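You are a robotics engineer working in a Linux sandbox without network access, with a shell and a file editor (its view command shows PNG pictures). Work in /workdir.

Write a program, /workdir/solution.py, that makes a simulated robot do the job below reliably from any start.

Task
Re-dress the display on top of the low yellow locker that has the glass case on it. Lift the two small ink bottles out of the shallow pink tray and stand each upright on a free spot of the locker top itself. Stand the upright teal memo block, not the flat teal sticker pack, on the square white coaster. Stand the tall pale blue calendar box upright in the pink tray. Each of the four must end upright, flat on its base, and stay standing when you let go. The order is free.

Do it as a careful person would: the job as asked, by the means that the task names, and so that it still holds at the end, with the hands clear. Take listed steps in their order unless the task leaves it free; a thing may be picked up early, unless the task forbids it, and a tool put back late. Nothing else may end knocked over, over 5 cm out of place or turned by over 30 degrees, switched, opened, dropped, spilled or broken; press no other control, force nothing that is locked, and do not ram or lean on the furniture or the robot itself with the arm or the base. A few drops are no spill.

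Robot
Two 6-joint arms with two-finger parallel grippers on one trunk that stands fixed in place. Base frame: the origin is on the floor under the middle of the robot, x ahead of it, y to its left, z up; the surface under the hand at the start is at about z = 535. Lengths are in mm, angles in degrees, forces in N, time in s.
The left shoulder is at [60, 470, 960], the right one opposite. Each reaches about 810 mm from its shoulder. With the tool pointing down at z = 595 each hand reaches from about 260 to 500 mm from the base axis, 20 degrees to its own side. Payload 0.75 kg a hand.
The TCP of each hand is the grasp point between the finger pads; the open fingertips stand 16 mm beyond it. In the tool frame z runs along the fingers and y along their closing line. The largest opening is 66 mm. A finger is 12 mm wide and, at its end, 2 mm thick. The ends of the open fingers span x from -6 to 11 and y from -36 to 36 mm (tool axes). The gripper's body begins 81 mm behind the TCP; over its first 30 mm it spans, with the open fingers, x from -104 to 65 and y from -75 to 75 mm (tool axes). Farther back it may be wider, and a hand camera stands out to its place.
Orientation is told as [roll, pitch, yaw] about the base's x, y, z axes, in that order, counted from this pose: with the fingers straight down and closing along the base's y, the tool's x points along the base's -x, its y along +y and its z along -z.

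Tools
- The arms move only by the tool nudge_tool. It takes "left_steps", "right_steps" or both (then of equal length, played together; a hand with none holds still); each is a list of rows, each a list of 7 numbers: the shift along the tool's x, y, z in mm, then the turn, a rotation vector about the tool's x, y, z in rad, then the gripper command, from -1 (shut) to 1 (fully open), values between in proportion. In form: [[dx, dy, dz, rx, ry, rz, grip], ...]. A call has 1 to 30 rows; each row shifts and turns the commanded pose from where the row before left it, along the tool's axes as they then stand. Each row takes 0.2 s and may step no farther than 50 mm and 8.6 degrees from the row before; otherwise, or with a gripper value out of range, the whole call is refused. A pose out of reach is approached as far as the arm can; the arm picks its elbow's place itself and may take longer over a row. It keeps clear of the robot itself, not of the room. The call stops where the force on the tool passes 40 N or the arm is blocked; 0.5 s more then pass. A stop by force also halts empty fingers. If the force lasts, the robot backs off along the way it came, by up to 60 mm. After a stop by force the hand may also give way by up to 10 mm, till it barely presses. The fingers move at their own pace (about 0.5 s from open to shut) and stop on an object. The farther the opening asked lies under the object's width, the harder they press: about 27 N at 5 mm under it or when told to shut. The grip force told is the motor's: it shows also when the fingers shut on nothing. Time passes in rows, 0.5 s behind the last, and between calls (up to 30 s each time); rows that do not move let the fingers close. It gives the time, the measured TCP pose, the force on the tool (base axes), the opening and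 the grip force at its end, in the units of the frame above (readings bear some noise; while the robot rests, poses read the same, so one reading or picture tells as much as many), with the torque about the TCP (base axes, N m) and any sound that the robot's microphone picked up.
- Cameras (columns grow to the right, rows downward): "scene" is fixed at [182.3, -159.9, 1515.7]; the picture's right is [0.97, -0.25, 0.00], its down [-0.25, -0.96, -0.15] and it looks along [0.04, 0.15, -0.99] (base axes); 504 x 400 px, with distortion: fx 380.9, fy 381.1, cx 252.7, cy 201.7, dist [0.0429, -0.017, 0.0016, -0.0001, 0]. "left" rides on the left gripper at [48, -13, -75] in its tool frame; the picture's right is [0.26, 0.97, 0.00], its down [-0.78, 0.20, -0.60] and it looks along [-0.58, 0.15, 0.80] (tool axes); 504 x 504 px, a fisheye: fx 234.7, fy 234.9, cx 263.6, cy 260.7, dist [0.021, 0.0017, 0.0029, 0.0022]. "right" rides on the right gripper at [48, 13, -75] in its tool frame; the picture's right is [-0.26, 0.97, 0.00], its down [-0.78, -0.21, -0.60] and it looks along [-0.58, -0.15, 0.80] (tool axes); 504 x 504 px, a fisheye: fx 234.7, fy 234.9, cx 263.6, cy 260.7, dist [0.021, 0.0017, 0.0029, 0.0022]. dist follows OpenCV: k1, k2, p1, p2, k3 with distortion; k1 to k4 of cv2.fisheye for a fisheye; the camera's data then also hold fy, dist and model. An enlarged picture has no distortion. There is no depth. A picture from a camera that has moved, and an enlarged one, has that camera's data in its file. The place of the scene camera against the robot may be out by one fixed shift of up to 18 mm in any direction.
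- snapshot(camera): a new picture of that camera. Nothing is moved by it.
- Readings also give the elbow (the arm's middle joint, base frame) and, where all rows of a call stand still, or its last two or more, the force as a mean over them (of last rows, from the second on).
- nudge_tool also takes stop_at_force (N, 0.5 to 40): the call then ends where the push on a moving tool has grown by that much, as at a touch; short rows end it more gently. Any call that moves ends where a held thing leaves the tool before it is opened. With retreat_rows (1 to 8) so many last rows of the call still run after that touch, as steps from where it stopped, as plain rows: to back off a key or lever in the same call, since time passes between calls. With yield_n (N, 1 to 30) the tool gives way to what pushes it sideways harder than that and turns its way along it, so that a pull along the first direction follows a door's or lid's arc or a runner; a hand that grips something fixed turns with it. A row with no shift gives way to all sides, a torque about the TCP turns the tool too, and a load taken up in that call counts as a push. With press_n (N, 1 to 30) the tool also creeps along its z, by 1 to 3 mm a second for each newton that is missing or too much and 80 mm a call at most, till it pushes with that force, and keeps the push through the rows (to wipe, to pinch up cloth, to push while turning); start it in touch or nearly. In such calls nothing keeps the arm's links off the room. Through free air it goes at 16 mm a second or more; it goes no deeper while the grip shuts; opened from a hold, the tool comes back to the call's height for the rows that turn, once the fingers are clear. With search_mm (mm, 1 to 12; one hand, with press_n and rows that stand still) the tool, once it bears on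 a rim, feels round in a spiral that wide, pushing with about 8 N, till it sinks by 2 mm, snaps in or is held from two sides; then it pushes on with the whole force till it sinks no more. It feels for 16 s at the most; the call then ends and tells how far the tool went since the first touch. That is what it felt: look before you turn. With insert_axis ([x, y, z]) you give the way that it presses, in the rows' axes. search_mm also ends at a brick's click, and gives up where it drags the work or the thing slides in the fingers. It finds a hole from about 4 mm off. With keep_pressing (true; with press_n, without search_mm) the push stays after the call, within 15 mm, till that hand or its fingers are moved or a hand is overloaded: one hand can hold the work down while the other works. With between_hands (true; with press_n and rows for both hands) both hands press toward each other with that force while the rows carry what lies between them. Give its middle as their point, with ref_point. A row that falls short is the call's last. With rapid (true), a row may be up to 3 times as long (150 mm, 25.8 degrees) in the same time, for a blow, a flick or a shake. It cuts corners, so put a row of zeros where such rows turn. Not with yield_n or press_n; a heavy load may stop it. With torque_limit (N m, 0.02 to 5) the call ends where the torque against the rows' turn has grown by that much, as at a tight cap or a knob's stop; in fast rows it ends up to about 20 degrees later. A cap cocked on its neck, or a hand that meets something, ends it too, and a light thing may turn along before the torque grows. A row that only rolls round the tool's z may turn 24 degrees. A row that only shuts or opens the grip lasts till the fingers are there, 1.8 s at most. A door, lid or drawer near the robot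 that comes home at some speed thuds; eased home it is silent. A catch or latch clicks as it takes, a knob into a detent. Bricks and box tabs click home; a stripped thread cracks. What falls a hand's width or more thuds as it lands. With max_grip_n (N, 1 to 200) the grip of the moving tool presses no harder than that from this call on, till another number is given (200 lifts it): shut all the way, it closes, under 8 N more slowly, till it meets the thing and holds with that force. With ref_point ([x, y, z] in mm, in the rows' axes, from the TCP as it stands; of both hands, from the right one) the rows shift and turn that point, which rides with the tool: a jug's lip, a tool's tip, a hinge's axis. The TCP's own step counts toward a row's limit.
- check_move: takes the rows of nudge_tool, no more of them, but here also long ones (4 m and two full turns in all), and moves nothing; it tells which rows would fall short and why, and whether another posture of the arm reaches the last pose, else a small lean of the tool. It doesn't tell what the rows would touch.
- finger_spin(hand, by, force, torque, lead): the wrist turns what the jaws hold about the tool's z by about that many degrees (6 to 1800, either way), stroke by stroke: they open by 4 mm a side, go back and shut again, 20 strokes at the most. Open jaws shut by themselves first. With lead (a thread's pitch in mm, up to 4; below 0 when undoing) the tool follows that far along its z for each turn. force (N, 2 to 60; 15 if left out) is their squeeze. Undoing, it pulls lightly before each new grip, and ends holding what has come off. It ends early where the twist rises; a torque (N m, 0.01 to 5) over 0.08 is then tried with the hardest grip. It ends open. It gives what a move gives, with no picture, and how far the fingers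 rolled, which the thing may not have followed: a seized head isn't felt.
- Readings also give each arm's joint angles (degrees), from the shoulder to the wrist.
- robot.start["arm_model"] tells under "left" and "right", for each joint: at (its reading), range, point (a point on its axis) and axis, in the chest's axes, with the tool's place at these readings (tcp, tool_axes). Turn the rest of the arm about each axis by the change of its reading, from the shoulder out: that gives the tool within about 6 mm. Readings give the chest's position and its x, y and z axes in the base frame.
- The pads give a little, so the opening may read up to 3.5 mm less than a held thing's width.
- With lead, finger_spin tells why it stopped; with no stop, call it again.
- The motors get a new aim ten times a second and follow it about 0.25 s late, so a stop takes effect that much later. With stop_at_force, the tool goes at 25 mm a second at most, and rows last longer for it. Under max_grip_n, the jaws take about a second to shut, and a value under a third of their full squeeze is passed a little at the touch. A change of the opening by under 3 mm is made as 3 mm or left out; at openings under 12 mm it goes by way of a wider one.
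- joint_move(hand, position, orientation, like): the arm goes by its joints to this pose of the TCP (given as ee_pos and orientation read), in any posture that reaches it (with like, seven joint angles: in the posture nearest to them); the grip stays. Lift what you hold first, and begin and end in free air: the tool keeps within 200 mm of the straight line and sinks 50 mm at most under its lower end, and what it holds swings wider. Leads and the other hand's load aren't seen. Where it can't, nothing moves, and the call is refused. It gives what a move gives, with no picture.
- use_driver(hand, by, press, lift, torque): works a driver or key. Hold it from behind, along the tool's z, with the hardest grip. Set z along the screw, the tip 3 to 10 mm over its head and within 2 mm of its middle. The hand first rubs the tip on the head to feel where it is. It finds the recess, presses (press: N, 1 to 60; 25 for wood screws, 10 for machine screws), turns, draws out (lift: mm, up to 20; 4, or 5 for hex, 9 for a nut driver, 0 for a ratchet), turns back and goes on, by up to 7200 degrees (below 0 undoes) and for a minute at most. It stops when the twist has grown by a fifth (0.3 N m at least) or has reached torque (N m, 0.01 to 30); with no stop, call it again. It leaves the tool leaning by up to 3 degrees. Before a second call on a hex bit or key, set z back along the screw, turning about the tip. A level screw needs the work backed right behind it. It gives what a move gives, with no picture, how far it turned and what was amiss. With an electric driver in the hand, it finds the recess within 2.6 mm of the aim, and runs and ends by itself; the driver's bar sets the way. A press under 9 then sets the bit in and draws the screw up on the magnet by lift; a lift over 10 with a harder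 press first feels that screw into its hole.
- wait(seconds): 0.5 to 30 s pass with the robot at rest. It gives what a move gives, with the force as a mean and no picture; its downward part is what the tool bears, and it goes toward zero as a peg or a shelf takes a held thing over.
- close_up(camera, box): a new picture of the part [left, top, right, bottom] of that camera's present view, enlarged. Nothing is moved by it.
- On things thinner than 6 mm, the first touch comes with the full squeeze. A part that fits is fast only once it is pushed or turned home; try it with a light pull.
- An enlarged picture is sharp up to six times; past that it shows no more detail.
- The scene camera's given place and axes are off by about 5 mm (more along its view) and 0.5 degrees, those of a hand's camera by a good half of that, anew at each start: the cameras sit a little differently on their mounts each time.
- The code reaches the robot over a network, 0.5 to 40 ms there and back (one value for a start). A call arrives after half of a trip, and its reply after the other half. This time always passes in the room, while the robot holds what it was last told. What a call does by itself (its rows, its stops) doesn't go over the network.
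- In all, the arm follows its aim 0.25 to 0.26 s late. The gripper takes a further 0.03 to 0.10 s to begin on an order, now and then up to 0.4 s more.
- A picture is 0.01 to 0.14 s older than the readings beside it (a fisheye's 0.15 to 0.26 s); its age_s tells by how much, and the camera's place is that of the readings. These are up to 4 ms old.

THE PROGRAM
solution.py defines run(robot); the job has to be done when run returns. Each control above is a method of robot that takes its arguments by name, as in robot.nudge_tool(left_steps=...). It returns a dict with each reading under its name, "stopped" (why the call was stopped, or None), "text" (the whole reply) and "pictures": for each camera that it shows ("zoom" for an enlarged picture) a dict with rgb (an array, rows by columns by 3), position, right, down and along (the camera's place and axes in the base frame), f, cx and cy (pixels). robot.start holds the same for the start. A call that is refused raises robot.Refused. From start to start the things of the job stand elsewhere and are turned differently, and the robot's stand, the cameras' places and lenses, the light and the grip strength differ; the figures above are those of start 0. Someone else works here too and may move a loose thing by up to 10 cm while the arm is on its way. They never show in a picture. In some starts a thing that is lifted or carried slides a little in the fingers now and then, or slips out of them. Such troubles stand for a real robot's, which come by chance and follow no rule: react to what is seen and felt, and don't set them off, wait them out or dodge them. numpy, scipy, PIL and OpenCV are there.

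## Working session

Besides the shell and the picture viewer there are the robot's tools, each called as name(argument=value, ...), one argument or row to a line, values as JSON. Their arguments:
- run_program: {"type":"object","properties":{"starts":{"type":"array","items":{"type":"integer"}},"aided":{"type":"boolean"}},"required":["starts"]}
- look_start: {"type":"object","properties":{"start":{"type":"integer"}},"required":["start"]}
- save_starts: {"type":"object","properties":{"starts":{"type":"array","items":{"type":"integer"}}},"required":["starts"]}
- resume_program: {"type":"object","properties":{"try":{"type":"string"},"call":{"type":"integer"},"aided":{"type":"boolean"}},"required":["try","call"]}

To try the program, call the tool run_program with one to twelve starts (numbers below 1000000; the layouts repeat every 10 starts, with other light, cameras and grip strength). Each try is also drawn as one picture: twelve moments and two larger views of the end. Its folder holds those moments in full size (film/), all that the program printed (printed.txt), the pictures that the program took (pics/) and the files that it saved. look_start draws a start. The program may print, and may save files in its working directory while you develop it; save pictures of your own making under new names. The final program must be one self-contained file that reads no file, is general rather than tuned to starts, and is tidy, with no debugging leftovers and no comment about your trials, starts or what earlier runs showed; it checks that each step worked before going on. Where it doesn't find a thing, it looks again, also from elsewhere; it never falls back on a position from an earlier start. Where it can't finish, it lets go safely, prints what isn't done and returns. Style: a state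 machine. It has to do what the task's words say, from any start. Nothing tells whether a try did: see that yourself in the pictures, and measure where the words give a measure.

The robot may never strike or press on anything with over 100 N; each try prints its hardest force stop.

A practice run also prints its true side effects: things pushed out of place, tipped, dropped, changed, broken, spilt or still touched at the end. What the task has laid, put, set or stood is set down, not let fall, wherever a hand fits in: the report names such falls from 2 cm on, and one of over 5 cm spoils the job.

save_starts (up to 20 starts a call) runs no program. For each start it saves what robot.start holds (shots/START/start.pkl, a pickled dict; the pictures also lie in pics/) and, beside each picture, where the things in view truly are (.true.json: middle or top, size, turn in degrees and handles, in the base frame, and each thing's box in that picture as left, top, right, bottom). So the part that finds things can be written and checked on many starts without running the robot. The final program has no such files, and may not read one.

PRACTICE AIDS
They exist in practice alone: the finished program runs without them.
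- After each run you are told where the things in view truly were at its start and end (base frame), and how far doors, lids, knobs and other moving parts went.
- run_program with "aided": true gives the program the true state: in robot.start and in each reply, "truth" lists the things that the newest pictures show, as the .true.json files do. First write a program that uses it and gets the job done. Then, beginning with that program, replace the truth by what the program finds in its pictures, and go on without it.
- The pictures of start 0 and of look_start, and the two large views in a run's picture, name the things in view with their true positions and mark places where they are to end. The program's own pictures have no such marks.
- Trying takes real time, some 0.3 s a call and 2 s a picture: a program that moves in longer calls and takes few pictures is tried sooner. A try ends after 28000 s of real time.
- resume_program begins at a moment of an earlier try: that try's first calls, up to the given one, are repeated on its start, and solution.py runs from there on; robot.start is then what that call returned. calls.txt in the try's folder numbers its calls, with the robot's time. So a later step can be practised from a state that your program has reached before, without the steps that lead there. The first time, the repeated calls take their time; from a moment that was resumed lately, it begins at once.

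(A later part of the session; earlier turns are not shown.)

View /workdir/view/o.png

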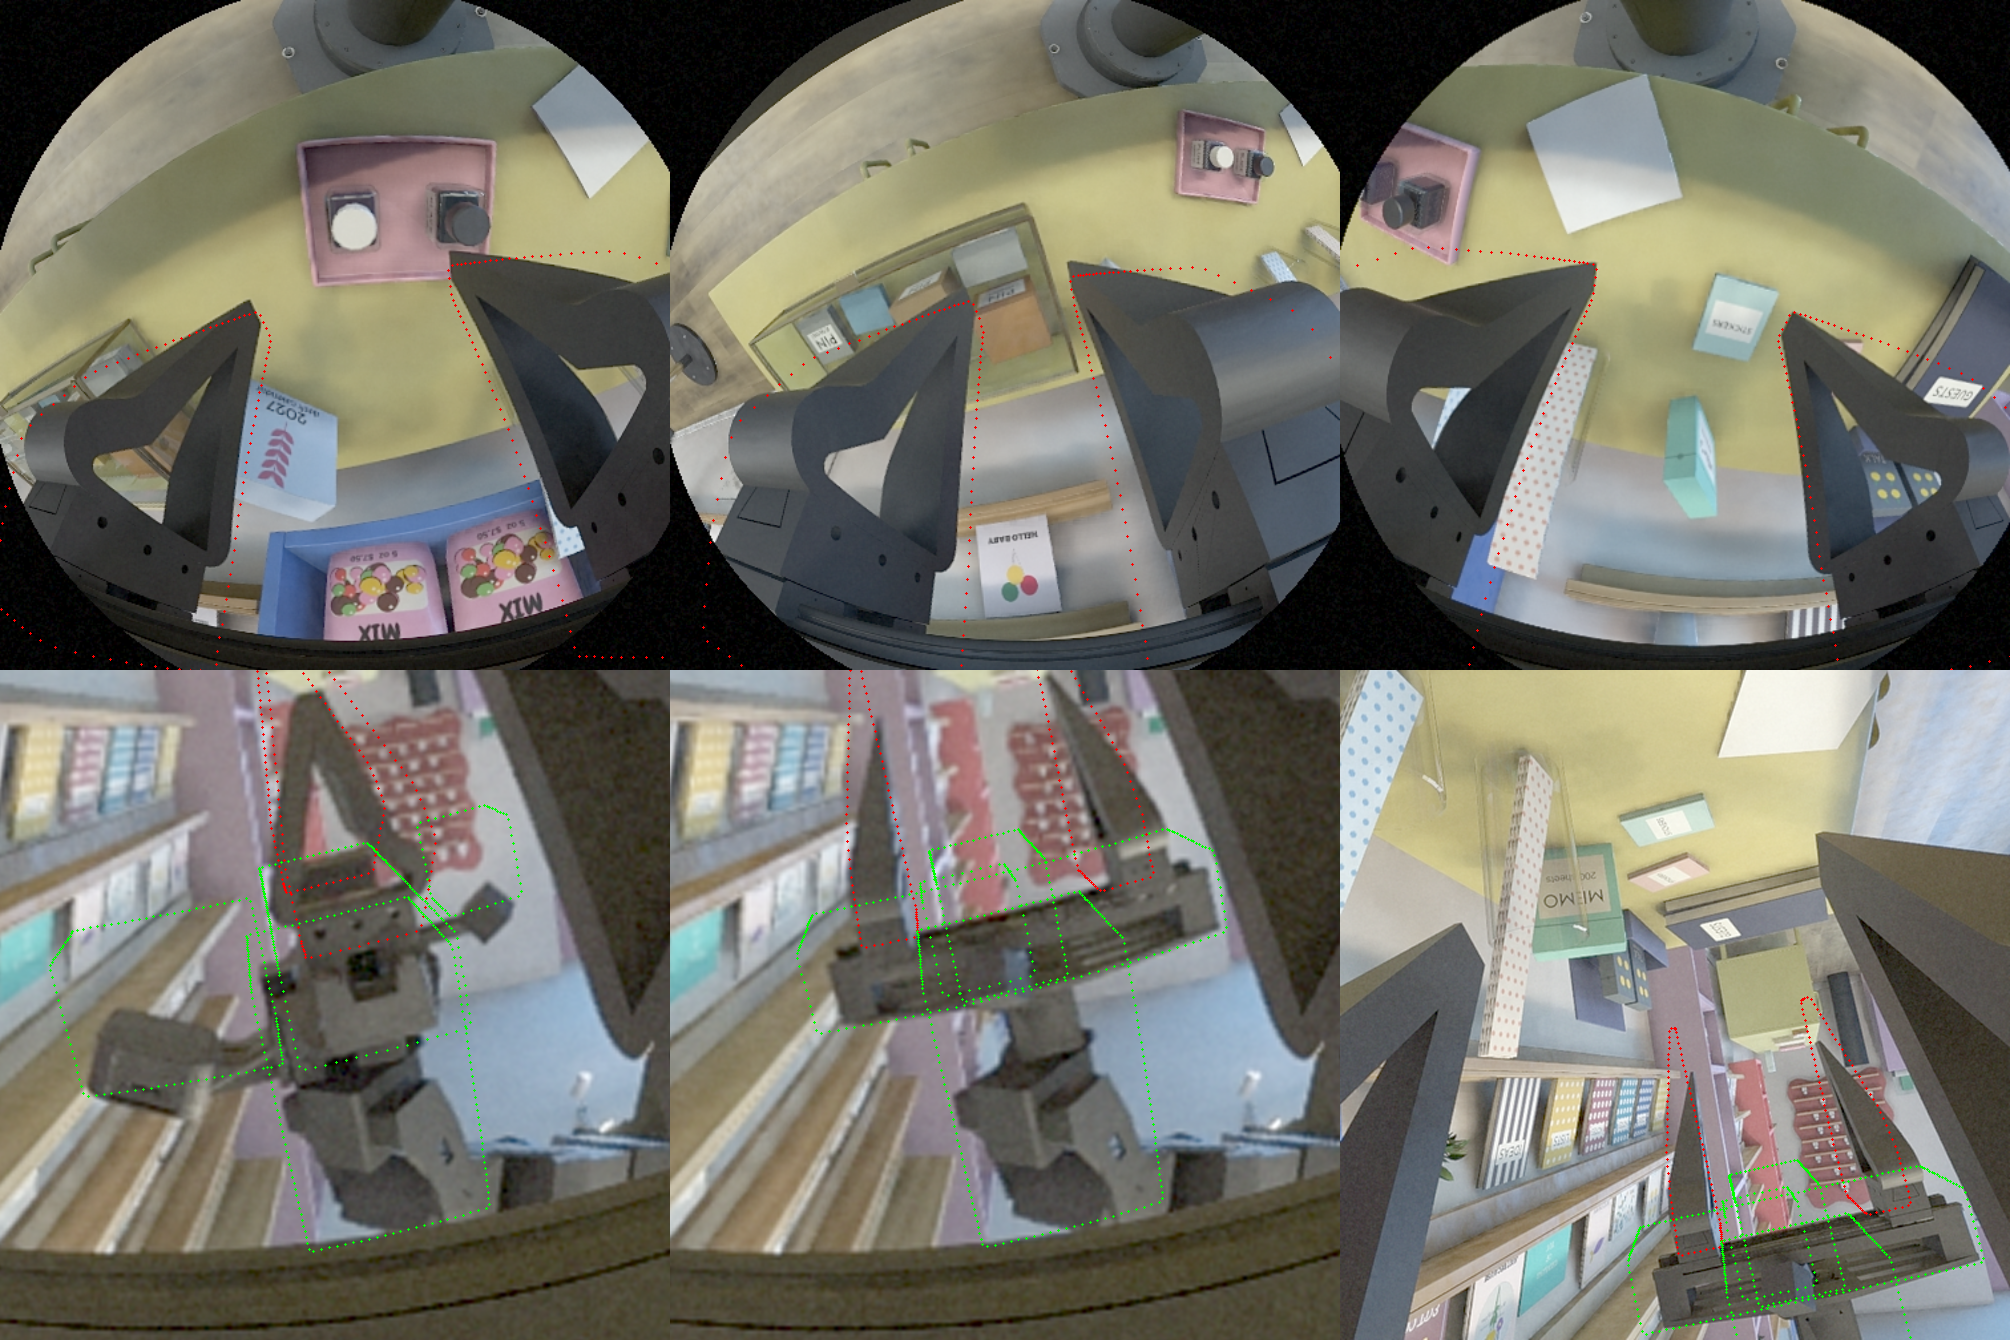

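```bash
cd /workdir && ls && ls src dev runs && cat src/a_geometry.py
```

```text
dev
pics
runs
shots
solution.py
src
start0
view
dev:
col.py
col2.py
err.pkl
fit0.py
kin.py
lag.py
layouts.json
lib.py
mont.py
ov.py
summ.py
t_like.py
v.py

runs:
002_start0
005_start1
005_start3
005_start8
006_start1

src:
a_geometry.py
b_things.py
c_view.py
"""Re-dress the display on the yellow locker.

The arms read their own pose only roughly, so every picture is matched against
the outlines of the known things: one filter keeps the poses of the things and
the errors of the cameras. A state machine then moves one thing at a time and
looks again after every step. Lengths are in mm, angles in rad.
"""
import itertools

import cv2
import numpy as np
from scipy.spatial import ConvexHull
from scipy.spatial.transform import Rotation

TOP = 535.0  # height of the locker top
DEG = np.pi / 180
TOOL_DOWN = np.diag([-1.0, 1.0, -1.0, 1.0])
HANDS = ("left", "right")


# ------------------------------------------------------------------ geometry

def frame(shift=(0, 0, 0), turn=(0, 0, 0)):
    """Poses (..., 4, 4) from shifts and rotation vectors."""
    shift, turn = np.broadcast_arrays(np.asarray(shift, float), np.asarray(turn, float))
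    pose = np.zeros(shift.shape[:-1] + (4, 4))
    rotation = Rotation.from_rotvec(turn.reshape(-1, 3).copy()).as_matrix()
    pose[..., :3, :3] = rotation.reshape(shift.shape + (3,))
    pose[..., :3, 3] = shift
    pose[..., 3, 3] = 1
    return pose


def vec(x, y, z):
    return np.stack(np.broadcast_arrays(x, y, z), -1).astype(float)


def flat(x, y, z, yaw):
    """Level poses."""
    return frame(vec(x, y, z), vec(0, 0, yaw))


def grid(*axes):
    """All combinations of the given values, one flat array for each."""
    return [a.ravel() for a in np.meshgrid(*axes, indexing="ij")]


def unit(v):
    return v / (np.linalg.norm(v, axis=-1, keepdims=True) + 1e-12)


def ramp(x, zero, one):
    return np.clip((x - zero) / (one - zero), 0, 1)


def turned(pose, vectors):
    return vectors @ np.swapaxes(pose[..., :3, :3], -1, -2)


def placed(pose, points):
    return turned(pose, points) + pose[..., None, :3, 3]


def inverse(pose):
    back = np.zeros_like(pose)
    back[..., :3, :3] = np.swapaxes(pose[..., :3, :3], -1, -2)
    back[..., :3, 3] = -(back[..., :3, :3] @ pose[..., :3, 3:])[..., 0]
    back[..., 3, 3] = 1
    return back


def nudged(pose, step):
    """The pose shifted by step[:3] and turned about its own origin by step[3:] (base axes)."""
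    step = np.asarray(step, float)
    new = frame(turn=step[..., 3:]) @ pose
    new[..., :3, 3] = pose[..., :3, 3] + step[..., :3]
    return new


def difference(start, end):
    """The step that nudged() needs to get from start to end."""
    rotation = end[..., :3, :3] @ np.swapaxes(start[..., :3, :3], -1, -2)
    turn = Rotation.from_matrix(rotation.reshape(-1, 3, 3)).as_rotvec().reshape(rotation.shape[:-1])
    return np.concatenate([end[..., :3, 3] - start[..., :3, 3], turn], -1)


def raised(pose, height):
    return frame(vec(0, 0, height)) @ pose


def block(x, y, z):
    """Corners of a box; each argument is a (low, high) pair or a centred size."""
    spans = [(-s / 2, s / 2) if np.isscalar(s) else s for s in (x, y, z)]
    return np.array(list(itertools.product(*spans)), float)


def drum(radius, low, high):
    angle, z = grid(np.arange(12) * 30 * DEG, [low, high])
    return vec(radius * np.cos(angle), radius * np.sin(angle), z)


class Solid:
    """A convex piece. One with a colour shows in pictures; one without is clear glass or robot."""

    def __init__(self, corners, colour=None, pitch=11.0, keep=None):
        hull = ConvexHull(corners)
        self.corners, self.colour = corners, colour
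        self.centre = corners.mean(0)
        self.radius = np.linalg.norm(corners - self.centre, axis=1).max()
        self.planes = np.unique(hull.equations.round(5) + 0.0, axis=0)
        points, tangents, faces = [], [], []
        for i, others in enumerate(hull.neighbors):
            for j in others[others > i]:
                normals = hull.equations[[i, j], :3]
                a, b = corners[np.intersect1d(hull.simplices[i], hull.simplices[j])]
                if normals[0] @ normals[1] > 0.9999 or (keep and not keep(a, b)):
                    continue
                count = max(1, round(np.linalg.norm(b - a) / pitch))
                points += [a + (b - a) * (k + 0.5) / count for k in range(count)]
                tangents += [unit(b - a)] * count
                faces += [normals] * count
        self.points, self.tangents, self.faces = map(np.array, (points, tangents, faces))
        self.skin = np.vstack([corners, self.points])

    def outline(self, pose, eye):
        """Edge points, their outward directions as seen from eye, and which lie on the silhouette."""
        points = placed(pose, self.points)
        sight = points - eye
        first, second = (turned(pose, self.faces[:, k]) for k in (0, 1))
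        rim = ((first * sight).sum(-1) < 0) != ((second * sight).sum(-1) < 0)
        outward = unit(np.cross(turned(pose, self.tangents), sight))
        outward *= np.sign((outward * (first + second)).sum(-1, keepdims=True))
        return points, outward, rim

    def distance(self, pose, points):
        """Distance of points from the piece, negative inside (a lower bound off its edges)."""
        local = placed(inverse(pose), points)
        return (local @ self.planes[:, :3].T + self.planes[:, 3]).max(-1)

    def hides(self, pose, eye, points, grow=0.0):
        """Which points cannot be seen from eye for this piece."""
        back = inverse(pose)
        start, end = (placed(back, p) @ self.planes[:, :3].T + self.planes[:, 3] - grow
                      for p in (eye[None], points))
        share = start / (start - end + 1e-12)
        enter = np.where(start > 0, np.where(end < 0, share, 2), 0).max(-1)
        leave = np.where((start <= 0) & (end > 0), share, 1).min(-1)
        return enter < leave
```

```bash
cd /workdir && cat src/b_things.py src/c_view.py
```

```text
# -------------------------------------------------------------------- things

class Thing:
    """A known shape (origin in the middle of its base) and where it is believed to be."""

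    def __init__(self, name, solids, size=None, period=180):
        self.name, self.solids, self.size = name, solids, size
        self.period = period * DEG  # it looks the same after this turn
        self.shown = [s for s in solids if s.colour]
        self.skin = np.vstack([s.skin for s in solids])
        self.pose = None
        self.known = False  # found, and not missed since
        self.sighting = 0.0  # share of its outline that the last picture confirmed

    @property
    def middle(self):
        return placed(self.pose, self.solids[0].centre[None])[0]

    @property
    def upright(self):
        return self.pose[2, 2] > np.cos(10 * DEG)

    def rests(self):
        """The ways in which it can lie on a level surface, the upright one first."""
        if self.size is None:
            return [np.eye(4)]
        ways = [frame(turn=turn) @ frame(-vec(0, 0, self.size[2] / 2))
                for turn in ((90 * DEG, 0, 0), (0, 90 * DEG, 0))]
        return [np.eye(4)] + [raised(way, -placed(way, self.skin)[:, 2].min()) for way in ways]


def carton(name, size, colour, movable=False, period=180):
    solid = Solid(block(size[0], size[1], (0, size[2])), colour)
    return Thing(name, [solid], size if movable else None, period)


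def bottle(name, cap_colour):
    solids = [Solid(block(42, 34, (0, 38))), Solid(block(36, 28, (3, 35)), "ink", 7),
              Solid(drum(13, 40, 56), cap_colour, 7)]
    return Thing(name, solids, (42, 34, 56))


def bookmark_glass(name, height, lean, middle, colour):
    strips = placed(frame(middle, (0, lean * DEG, 0)), block(7, 36, 200))
    return Thing(name, [Solid(drum(34, 0, height)), Solid(strips, colour, 14)], period=360)


LOCKER_DEPTH = 360.0


def make_things():
    def long_top_edge(a, b):
        return a[2] == b[2] == 0 and a[0] == b[0]

    locker = Solid(block(LOCKER_DEPTH, 1100, (-400, 0)), "yellow", 20, long_top_edge)
    return [
        Thing("locker", [locker]),
        carton("tray", (139.4, 109.4, 13.4), "pink"),
        carton("coaster", (95, 95, 4), "white", period=90),
        carton("memo block", (85, 30, 100), "teal", True),
        carton("calendar box", (120, 45, 110), "pale blue", True),
        bottle("white-capped bottle", "white"),
        bottle("black-capped bottle", "ink"),
        carton("teal sticker pack", (55, 75, 8), "mint"),
        carton("pink sticker pack", (55, 75, 8), "salmon"),
        bookmark_glass("tall glass", 130, 15, (13, 0, 105), "cream"),
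        bookmark_glass("low glass", 75, 28, (31, 0, 98), "pale blue"),
    ]


# ------------------------------------------------------------------ pictures

class View:
    """One picture with its lens. Colours are told relative to the locker's yellow."""

    def __init__(self, picture):
        self.lens = picture
        self.f = picture["f"]
        self.given = np.eye(4)
        axes = np.array([picture[k] for k in ("right", "down", "along")], float).T
        self.given[:3, :3] = Rotation.from_matrix(axes).as_matrix()
        self.given[:3, 3] = picture["position"]
        self.pose = self.given
        self.screens = []  # (solid, pose, grow) of the robot's parts
        self.rgb = picture["rgb"].astype(np.float32)
        self.colours = self.classify()
        self.inside = np.zeros(self.rgb.shape[:2], np.float32)
        self.inside[3:-3, 3:-3] = 1
        if picture.get("model") == "fisheye":
            row, column = np.indices(self.inside.shape)
            self.inside *= np.hypot(column - picture["cx"], row - picture["cy"]) < 1.11 * self.f

    def classify(self):
        """For each colour, how well each pixel fits it (0 to 1)."""
        log = np.log(cv2.GaussianBlur(self.rgb, (0, 0), 0.7) + 6)
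        light, red, blue = log[..., 1], log[..., 0] - log[..., 1], log[..., 2] - log[..., 1]
        top = (blue < -0.35) & (np.abs(red - 0.07) < 0.2) & (light > np.log(50))
        if top.sum() > 500:
            top &= light >= np.percentile(light[top], 40)
            typical = [np.median(c[top]) for c in (light, red, blue)]
        else:
            typical = np.log(150), 0.1, -0.56
        light, red, blue = (c - np.float32(t) for c, t in zip((light, red, blue), typical))
        blue = blue * np.float32(-0.56 / typical[2])

        def band(x, a, b, c, d):
            return np.minimum(ramp(x, a, b), ramp(x, d, c))

        lit = ramp(light, -1.6, -1.3)
        pale = ramp(blue, 0.22, 0.36) * ramp(light, -1.0, -0.7)
        yellow = ramp(blue, 0.28, 0.16) * band(red, -0.28, -0.18, 0.1, 0.18) * lit
        pink = ramp(red, 0.07, 0.16) * ramp(blue, 0.16, 0.3) * ramp(light + red, -1.4, -1.1)
        return {
            "yellow": yellow,
            "pink": pink,
            "teal": ramp(red, -0.25, -0.36) * band(blue, 0.08, 0.2, 0.62, 0.75) * lit,
            "white": pale * band(red, -0.26, -0.19, 0.0, 0.07),
            "cream": pale * band(red, -0.16, -0.11, 0.07, 0.14),
            "pale blue": pale * band(red, -0.42, -0.32, -0.07, 0.0) * ramp(blue, 0.3, 0.48),
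            "mint": pale * band(red, -0.4, -0.33, -0.17, -0.1) * ramp(blue, 0.66, 0.58),
            "salmon": pale * band(red, 0.0, 0.06, 0.18, 0.25),
            "ink": ramp(light + red, -0.65, -1.05) * (1 - yellow) * (1 - pink),
            "shelf blue": ramp(blue, 0.95, 1.1) * ramp(red, -0.35, -0.5) * lit,
        }

    @property
    def eye(self):
        return self.pose[:3, 3]

    def project(self, points):
        lens = self.lens
        x, y, z = np.moveaxis(((points - self.eye) @ self.pose[:3, :3]).astype(np.float32), -1, 0)
        k = [float(v) for v in lens.get("dist", [0] * 5)]
        if lens.get("model") == "fisheye":
            radius = np.hypot(x, y) + 1e-6
            angle = np.arctan2(radius, z)
            r2 = angle * angle
            scale = angle * (1 + r2 * (k[0] + r2 * (k[1] + r2 * (k[2] + r2 * k[3])))) / radius
            x, y = x * scale, y * scale
        else:
            x, y = (np.clip(c / np.maximum(z, 1), -2, 2) for c in (x, y))
            r2 = x * x + y * y
            scale = 1 + r2 * (k[0] + r2 * (k[1] + r2 * k[4]))
            x, y = (x * scale + 2 * k[2] * x * y + k[3] * (r2 + 2 * x * x),
                    y * scale + 2 * k[3] * x * y + k[2] * (r2 + 2 * y * y))
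        return x * self.f + lens["cx"], y * lens.get("fy", self.f) + lens["cy"]

    def sample(self, image, points):
        """The image's values where these points appear."""
        shape = points.shape[:-1]
        count = int(np.prod(shape))
        maps = [np.resize(c.astype(np.float32), (count // 1024 + 1, 1024))
                for c in self.project(points)]
        values = cv2.remap(image, *maps, cv2.INTER_LINEAR)
        return values.reshape((-1,) + image.shape[2:])[:count].reshape(shape + image.shape[2:])

    def sees(self, points, screens=()):
        """Which points are in the picture and neither behind the robot nor behind the screens."""
        seen = self.sample(self.inside, points) > 0.99
        for solid, pose, grow in [*self.screens, *screens]:
            seen[seen] = ~solid.hides(pose, self.eye, points[seen], grow)
        return seen

    def pixel(self, points):
        """The size of a pixel at these points."""
        return np.linalg.norm(points - self.eye, axis=-1, keepdims=True) / self.f

    def edges(self, colour, points, outward, reach):
        """How many pixels outward of each point this colour ends, and where an end was found."""
        step = outward * self.pixel(points)
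        offsets = np.arange(-reach - 3, reach + 3.1, 0.5)
        lines = points[:, None] + step[:, None] * offsets[:, None]
        fit = self.sample(self.colours[colour], lines)
        mean = (fit[:, :-4] + fit[:, 1:-3] + fit[:, 2:-2] + fit[:, 3:-1] + fit[:, 4:]) / 5
        drop = mean[:, :-8] - mean[:, 8:] + 0.2 * (fit[:, 5:-7] - fit[:, 7:-5])
        best = np.argmax(drop * (1 - 0.4 * np.abs(offsets[6:-6]) / reach), 1)
        found = drop[np.arange(len(points)), best] > 0.45
        where = offsets[6:-6][best]
        for _ in range(2):  # the share of the inner colour, blind to shade on the background
            across = where[:, None] + np.arange(-3, 3.1, 0.5)
            rgb = self.sample(self.rgb, points[:, None] + step[:, None] * across[..., None])
            outer = rgb[:, -2:].mean(1)
            contrast = rgb[:, :3].mean(1) - outer
            probe = contrast - 0.8 * unit(outer) * (contrast * unit(outer)).sum(1, keepdims=True)
            share = ((rgb[:, 2:-2] - outer[:, None]) * probe[:, None]).sum(2)
            share /= (contrast * probe).sum(1, keepdims=True) + 1e-6
            where = where - 2.25 + 0.5 * np.clip(share, 0, 1).sum(1)
        found &= np.linalg.norm(contrast, axis=1) > 12
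        found &= self.sample(self.inside, points + step * (where[:, None] + 2)) > 0.99
        return where, found

    def likeness(self, thing, poses, width, colours=None):
        """For many poses: how well the thing's colours fill its outline and end there."""
        total = count = 0
        for solid in thing.shown:
            image = (colours or self.colours)[solid.colour]
            points, outward, rim = solid.outline(poses, self.eye)
            margin = outward * np.maximum(width, 1.5 * self.pixel(points))
            inner, outer = np.zeros((2,) + rim.shape)
            inner[rim] = self.sample(image, (points - margin)[rim])
            outer[rim] = self.sample(image, (points + margin)[rim])
            total = total + (inner * (1 - 0.8 * outer)).sum(-1)
            count = count + rim.sum(-1)
        return total / np.maximum(count, 1)
```

```bash
cd /workdir && cat dev/lib.py dev/kin.py dev/v.py dev/t_like.py; cat solution.py
```

```text
import json,pickle,numpy as np,cv2,glob,os
from scipy.spatial.transform import Rotation as Rot
def Rz(a):
    c,s=np.cos(a),np.sin(a); return np.array([[c,-s,0],[s,c,0],[0,0,1.]])
def camR(p):
    R=np.array([p['right'],p['down'],p['along']],float).T
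    u,_,v=np.linalg.svd(R); return u@v
def proj(p,P,R=None,t=None):
    R=camR(p) if R is None else R; t=np.array(p['position']) if t is None else t
    q=(np.asarray(P,float)-t)@R
    m=p.get('model'); fy=p.get('fy',p['f'])
    if m=='fisheye':
        r=np.hypot(q[...,0],q[...,1])+1e-12; th=np.arctan2(r,q[...,2]); k=p['dist']
        d=th*(1+k[0]*th**2+k[1]*th**4+k[2]*th**6+k[3]*th**8)
        x,y=q[...,0]/r*d,q[...,1]/r*d
    else:
        x,y=q[...,0]/q[...,2],q[...,1]/q[...,2]
        if m=='radial':
            k1,k2,p1,p2,k3=p['dist']; r2=x*x+y*y; g=1+k1*r2+k2*r2**2+k3*r2**3
            x,y=x*g+2*p1*x*y+p2*(r2+2*x*x),y*g+p1*(r2+2*y*y)+2*p2*x*y
    return np.stack([x*p['f']+p['cx'],y*fy+p['cy']],-1)
def boxedges(c,s,yaw):
    V=np.array([[i,j,k] for i in(-.5,.5) for j in(-.5,.5) for k in(-.5,.5)])*s
    V=V@Rz(np.radians(yaw)).T+c
    return [(V[a],V[b]) for a in range(8) for b in range(a) if bin(a^b).count('1')==1]
def truth(s):
    th={}
    for c in ['scene','left','right']:
        for t in json.load(open(f'/workdir/shots/{s}/pics/000_{c}.true.json'))['things']:
            th[(t['name'],tuple(t.get('centre',t.get('top'))))]=t
    return list(th.values())
def load(s): return pickle.load(open(f'/workdir/shots/{s}/start.pkl','rb'))
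def overlay(p,things,k=2,R=None,t=None):
    im=cv2.resize(np.ascontiguousarray(p['rgb'][:,:,::-1]),None,fx=k,fy=k,interpolation=cv2.INTER_CUBIC)
    for th in things:
        if 'top' in th: E=boxedges(np.array(th['top']),np.array(th['size']+[0]),th['yaw'])
        elif th['tilt']>20: continue
        else: E=boxedges(np.array(th['centre']),np.array(th['size']),th['yaw'])
        for a,b in E:
            uv=(proj(p,np.linspace(a,b,40),R,t)+.5)*k-.5
            if np.abs(uv).max()<1e4: cv2.polylines(im,[np.int32(uv*16)],False,(0,0,255),1,cv2.LINE_AA,4)
    return im
import numpy as np
from scipy.spatial.transform import Rotation as Rot
R0=np.diag([-1.,1,-1])
def ori(o): return Rot.from_euler('xyz',o,degrees=True).as_matrix()@R0
def expm(v): return Rot.from_rotvec(v).as_matrix()
def logm(R): return Rot.from_matrix(R).as_rotvec()
class Kin:
    def __init__(s,start,h):
        m=start['arm_model'][h]; s.idx=[0,1,3,4,5,6]; c=np.array(start['chest position'])
        s.q0=np.radians(np.array(m['at'])[s.idx]); s.pt=np.array(m['point'])[s.idx]+c; s.ax=np.array(m['axis'])[s.idx]; s.ax/=np.linalg.norm(s.ax,axis=1)[:,None]
        s.p=np.array(m['tcp'])+c; u,_,v=np.linalg.svd(np.array(m['tool_axes']).T); s.R=u@v
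    def fk(s,q,J=False):
        R=np.eye(3);t=np.zeros(3);A=[];P=[]
        for i in range(6):
            A.append(R@s.ax[i]);P.append(R@s.pt[i]+t)
            Q=expm(s.ax[i]*(q[i]-s.q0[i])); t=R@(s.pt[i]-Q@s.pt[i])+t; R=R@Q
        p=R@s.p+t
        if J: A=np.array(A); return p,R@s.R,np.vstack([np.cross(A,p-np.array(P)).T,A.T])
        return p,R@s.R
    def ik(s,p,R,q):
        for i in range(20):
            a,B,J=s.fk(q,True); q=q+np.linalg.solve(J,np.r_[p-a,logm(R@B.T)])
        return q
import sys; sys.path.insert(0,'dev')
from lib import *; from kin import ori
exec(open('src/a_geometry.py').read()+open('src/b_things.py').read()+open('src/c_view.py').read())
def finger(side):
    prof=[(16,-6,6,2.5),(-40,-12,30,15),(-58,-15,33,17),(-85,-15,22,20)]
    return Solid(np.array([(x,side*y,z) for z,x0,x1,t in prof for x in(x0,x1) for y in(0,t)],float),pitch=3)
def draw(im,v,s,T,k,col=(0,0,255)):
    P,o,rim=s.outline(T,v.eye); u,w=v.project(P)
    for a,b,r in zip(u,w,rim):
        if r: cv2.circle(im,(int((a+.5)*k),int((b+.5)*k)),1,col,-1)
def tool(r,h):
    T=np.eye(4);T[:3,:3]=ori(r[h+'_orientation']);T[:3,3]=r[h+'_ee_pos'];return T
D=pickle.load(open('runs/005_start8/log.pkl','rb')); P=[e for e in D['log'] if 'pic' in e]
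ims=[]
for i in (13,21,36):
    e=P[i];h=e['h'];v=View(e['pic']);k=1.33
    im=cv2.resize(((e['pic']['rgb'][:,:,::-1]/255)**.6*255).astype(np.uint8),(670,670))
    for sd in(-1,1): draw(im,v,finger(sd),tool(e['r'],h)@frame((0,sd*e['r'][h+'_gripper_width']/2,0)),k)
    ims.append(im)
D=pickle.load(open('runs/006_start1/log.pkl','rb')); L=[e for e in D['log'] if 'pic' in e or 'zoom' in e]
BODY=[block((-24,28),150,(-112,-81)),block((-35,35),70,(-215,-100)),block((-104,-30),46,(-135,-81)),block((38,65),(-28,0),(-92,-62))]
for i,j in((0,0),(2,2),(2,3)):
    e=L[i];p=L[j].get('pic') or L[j]['zoom'];v=View(p)
    T=tool(e['r'],'right'); v.pose=nudged(T,np.r_[-3,9,2,np.radians([2.5,-1.8,-1.6])])@inverse(T)@v.given
    T=nudged(tool(e['r'],'left'),np.r_[-1,-6,-1,np.radians([0.5,-3.6,-8.3])])
    if j<3: x0,y0,sz=210,280,200
    else: x0,y0,sz=0,0,504
    k=670/sz; im=cv2.resize(((p['rgb'][:,:,::-1]/255)**.5*255).astype(np.uint8),None,fx=k,fy=k,interpolation=cv2.INTER_CUBIC)
    for sd in(-1,1): draw(im,v,finger(sd),T@frame((0,sd*33,0)),k)
    for b in BODY: draw(im,v,Solid(b,pitch=3),T,k,(0,255,0))
    ims.append(im[int(y0*k):int(y0*k)+670,int(x0*k):int(x0*k)+670])
cv2.imwrite('view/o.png',np.vstack([np.hstack(ims[:3]),np.hstack(ims[3:])]))
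import sys; sys.path.insert(0,'dev')
from lib import *
exec(open('src/a_geometry.py').read()+open('src/b_things.py').read()+open('src/c_view.py').read())
COL={'yellow':(0,140,140),'pink':(180,100,255),'teal':(120,200,0),'white':(255,255,255),'cream':(0,128,255),'pale blue':(255,160,80),'mint':(0,255,0),'salmon':(0,0,255),'ink':(90,0,90),'shelf blue':(255,0,0)}
rows=[]
for s,c in ((42,'scene'),(46,'scene'),(8,'left'),(7,'right')):
    p=load(s)['pictures'][c]; v=View(p); row=[p['rgb'][:400,:,::-1]]
    for ks in (('yellow','pink','teal','white','shelf blue'),('pale blue','salmon','ink'),('cream','mint')):
        row.append(np.clip(sum(v.colours[k][:400,:,None]*np.array(COL[k]) for k in ks),0,255).astype(np.uint8))
    rows.append(np.hstack(row))
cv2.imwrite('view/o.png',np.vstack(rows))
import numpy as np, pickle, time
from scipy.spatial.transform import Rotation as Rot
R0=np.diag([-1.,1,-1])
LOG=[]
def ori(o): return Rot.from_euler('xyz',o,degrees=True).as_matrix()@R0
def pose(r,h): return np.array(r[h+'_ee_pos'],float),ori(r[h+'_orientation'])
def rows(p0,R0_,p1,R1,g,step=30,rs=8):
    rv=Rot.from_matrix(R0_.T@R1).as_rotvec()
    n=int(max(1,np.ceil(np.linalg.norm(p1-p0)/step),np.ceil(np.degrees(np.linalg.norm(rv))/rs)))
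    out=[];R=R0_
    for i in range(n):
        out.append([*(R.T@(p1-p0)/n),*(rv/n),g]); R=R@Rot.from_rotvec(rv/n).as_matrix()
    return [[float(x) for x in r] for r in out]
def run(robot):
    r=robot.start
    top=[t for t in r['truth'] if 'top' in t][0]['top']
    cmd={h:pose(r,h) for h in('left','right')}
    def go(h,p,o,pic=True,g=1):
        p=np.array(p,float);R=ori(o)
        r=robot.nudge_tool(**{h+'_steps':rows(*cmd[h],p,R,g)+[[0,0,0,0,0,0,g]]*2}); cmd[h]=(p,R)
        e=dict(h=h,cmd=cmd[h],r={k:v for k,v in r.items() if k not in('text','truth')})
        if pic: e['pic']=robot.snapshot(camera=h)['pictures'][h]
        LOG.append(e)
    def zoom(h,box): LOG.append(dict(zoom=robot.close_up(camera=h,box=box)['pictures']['zoom']))
    go('right',[380,-200,800],[0,0,90],False)
    go('left',[380,60,780],[0,0,0],False)
    go('right',[380,-200,780],[30,0,0],False)
    R=ori([0,-45,90]); 
    go('right',[380,-160,760],[0,-45,90]); zoom('right',[150,150,380,380])
    go('left',[380,60,780],[0,0,90],False)
    go('right',[380,-160,760],[0,-45,90]); zoom('right',[150,150,380,380])
    go('left',[330,300,820],[0,0,0],False)
    go('right',[380,-160,800],[0,0,50],False)
    go('right',[400,-98,660],[0,0,-41]); zoom('right',[160,60,340,240])
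    go('right',[400,-98,740],[0,0,-41],False)
    go('right',[330,-170,740],[0,0,49],False)
    go('right',[320,-150,630],[0,0,49]); zoom('right',[170,140,350,320])
    go('right',[320,-150,800],[0,0,49],False)
    go('right',[300,-450,850],[0,0,0],False)
    go('left',[470,250,800],[0,0,-60]);go('left',[470,250,800],[0,0,0]);go('left',[430,150,800],[0,-20,0])
    pickle.dump(dict(log=LOG,start=dict(robot.start)),open('log.pkl','wb'))
```

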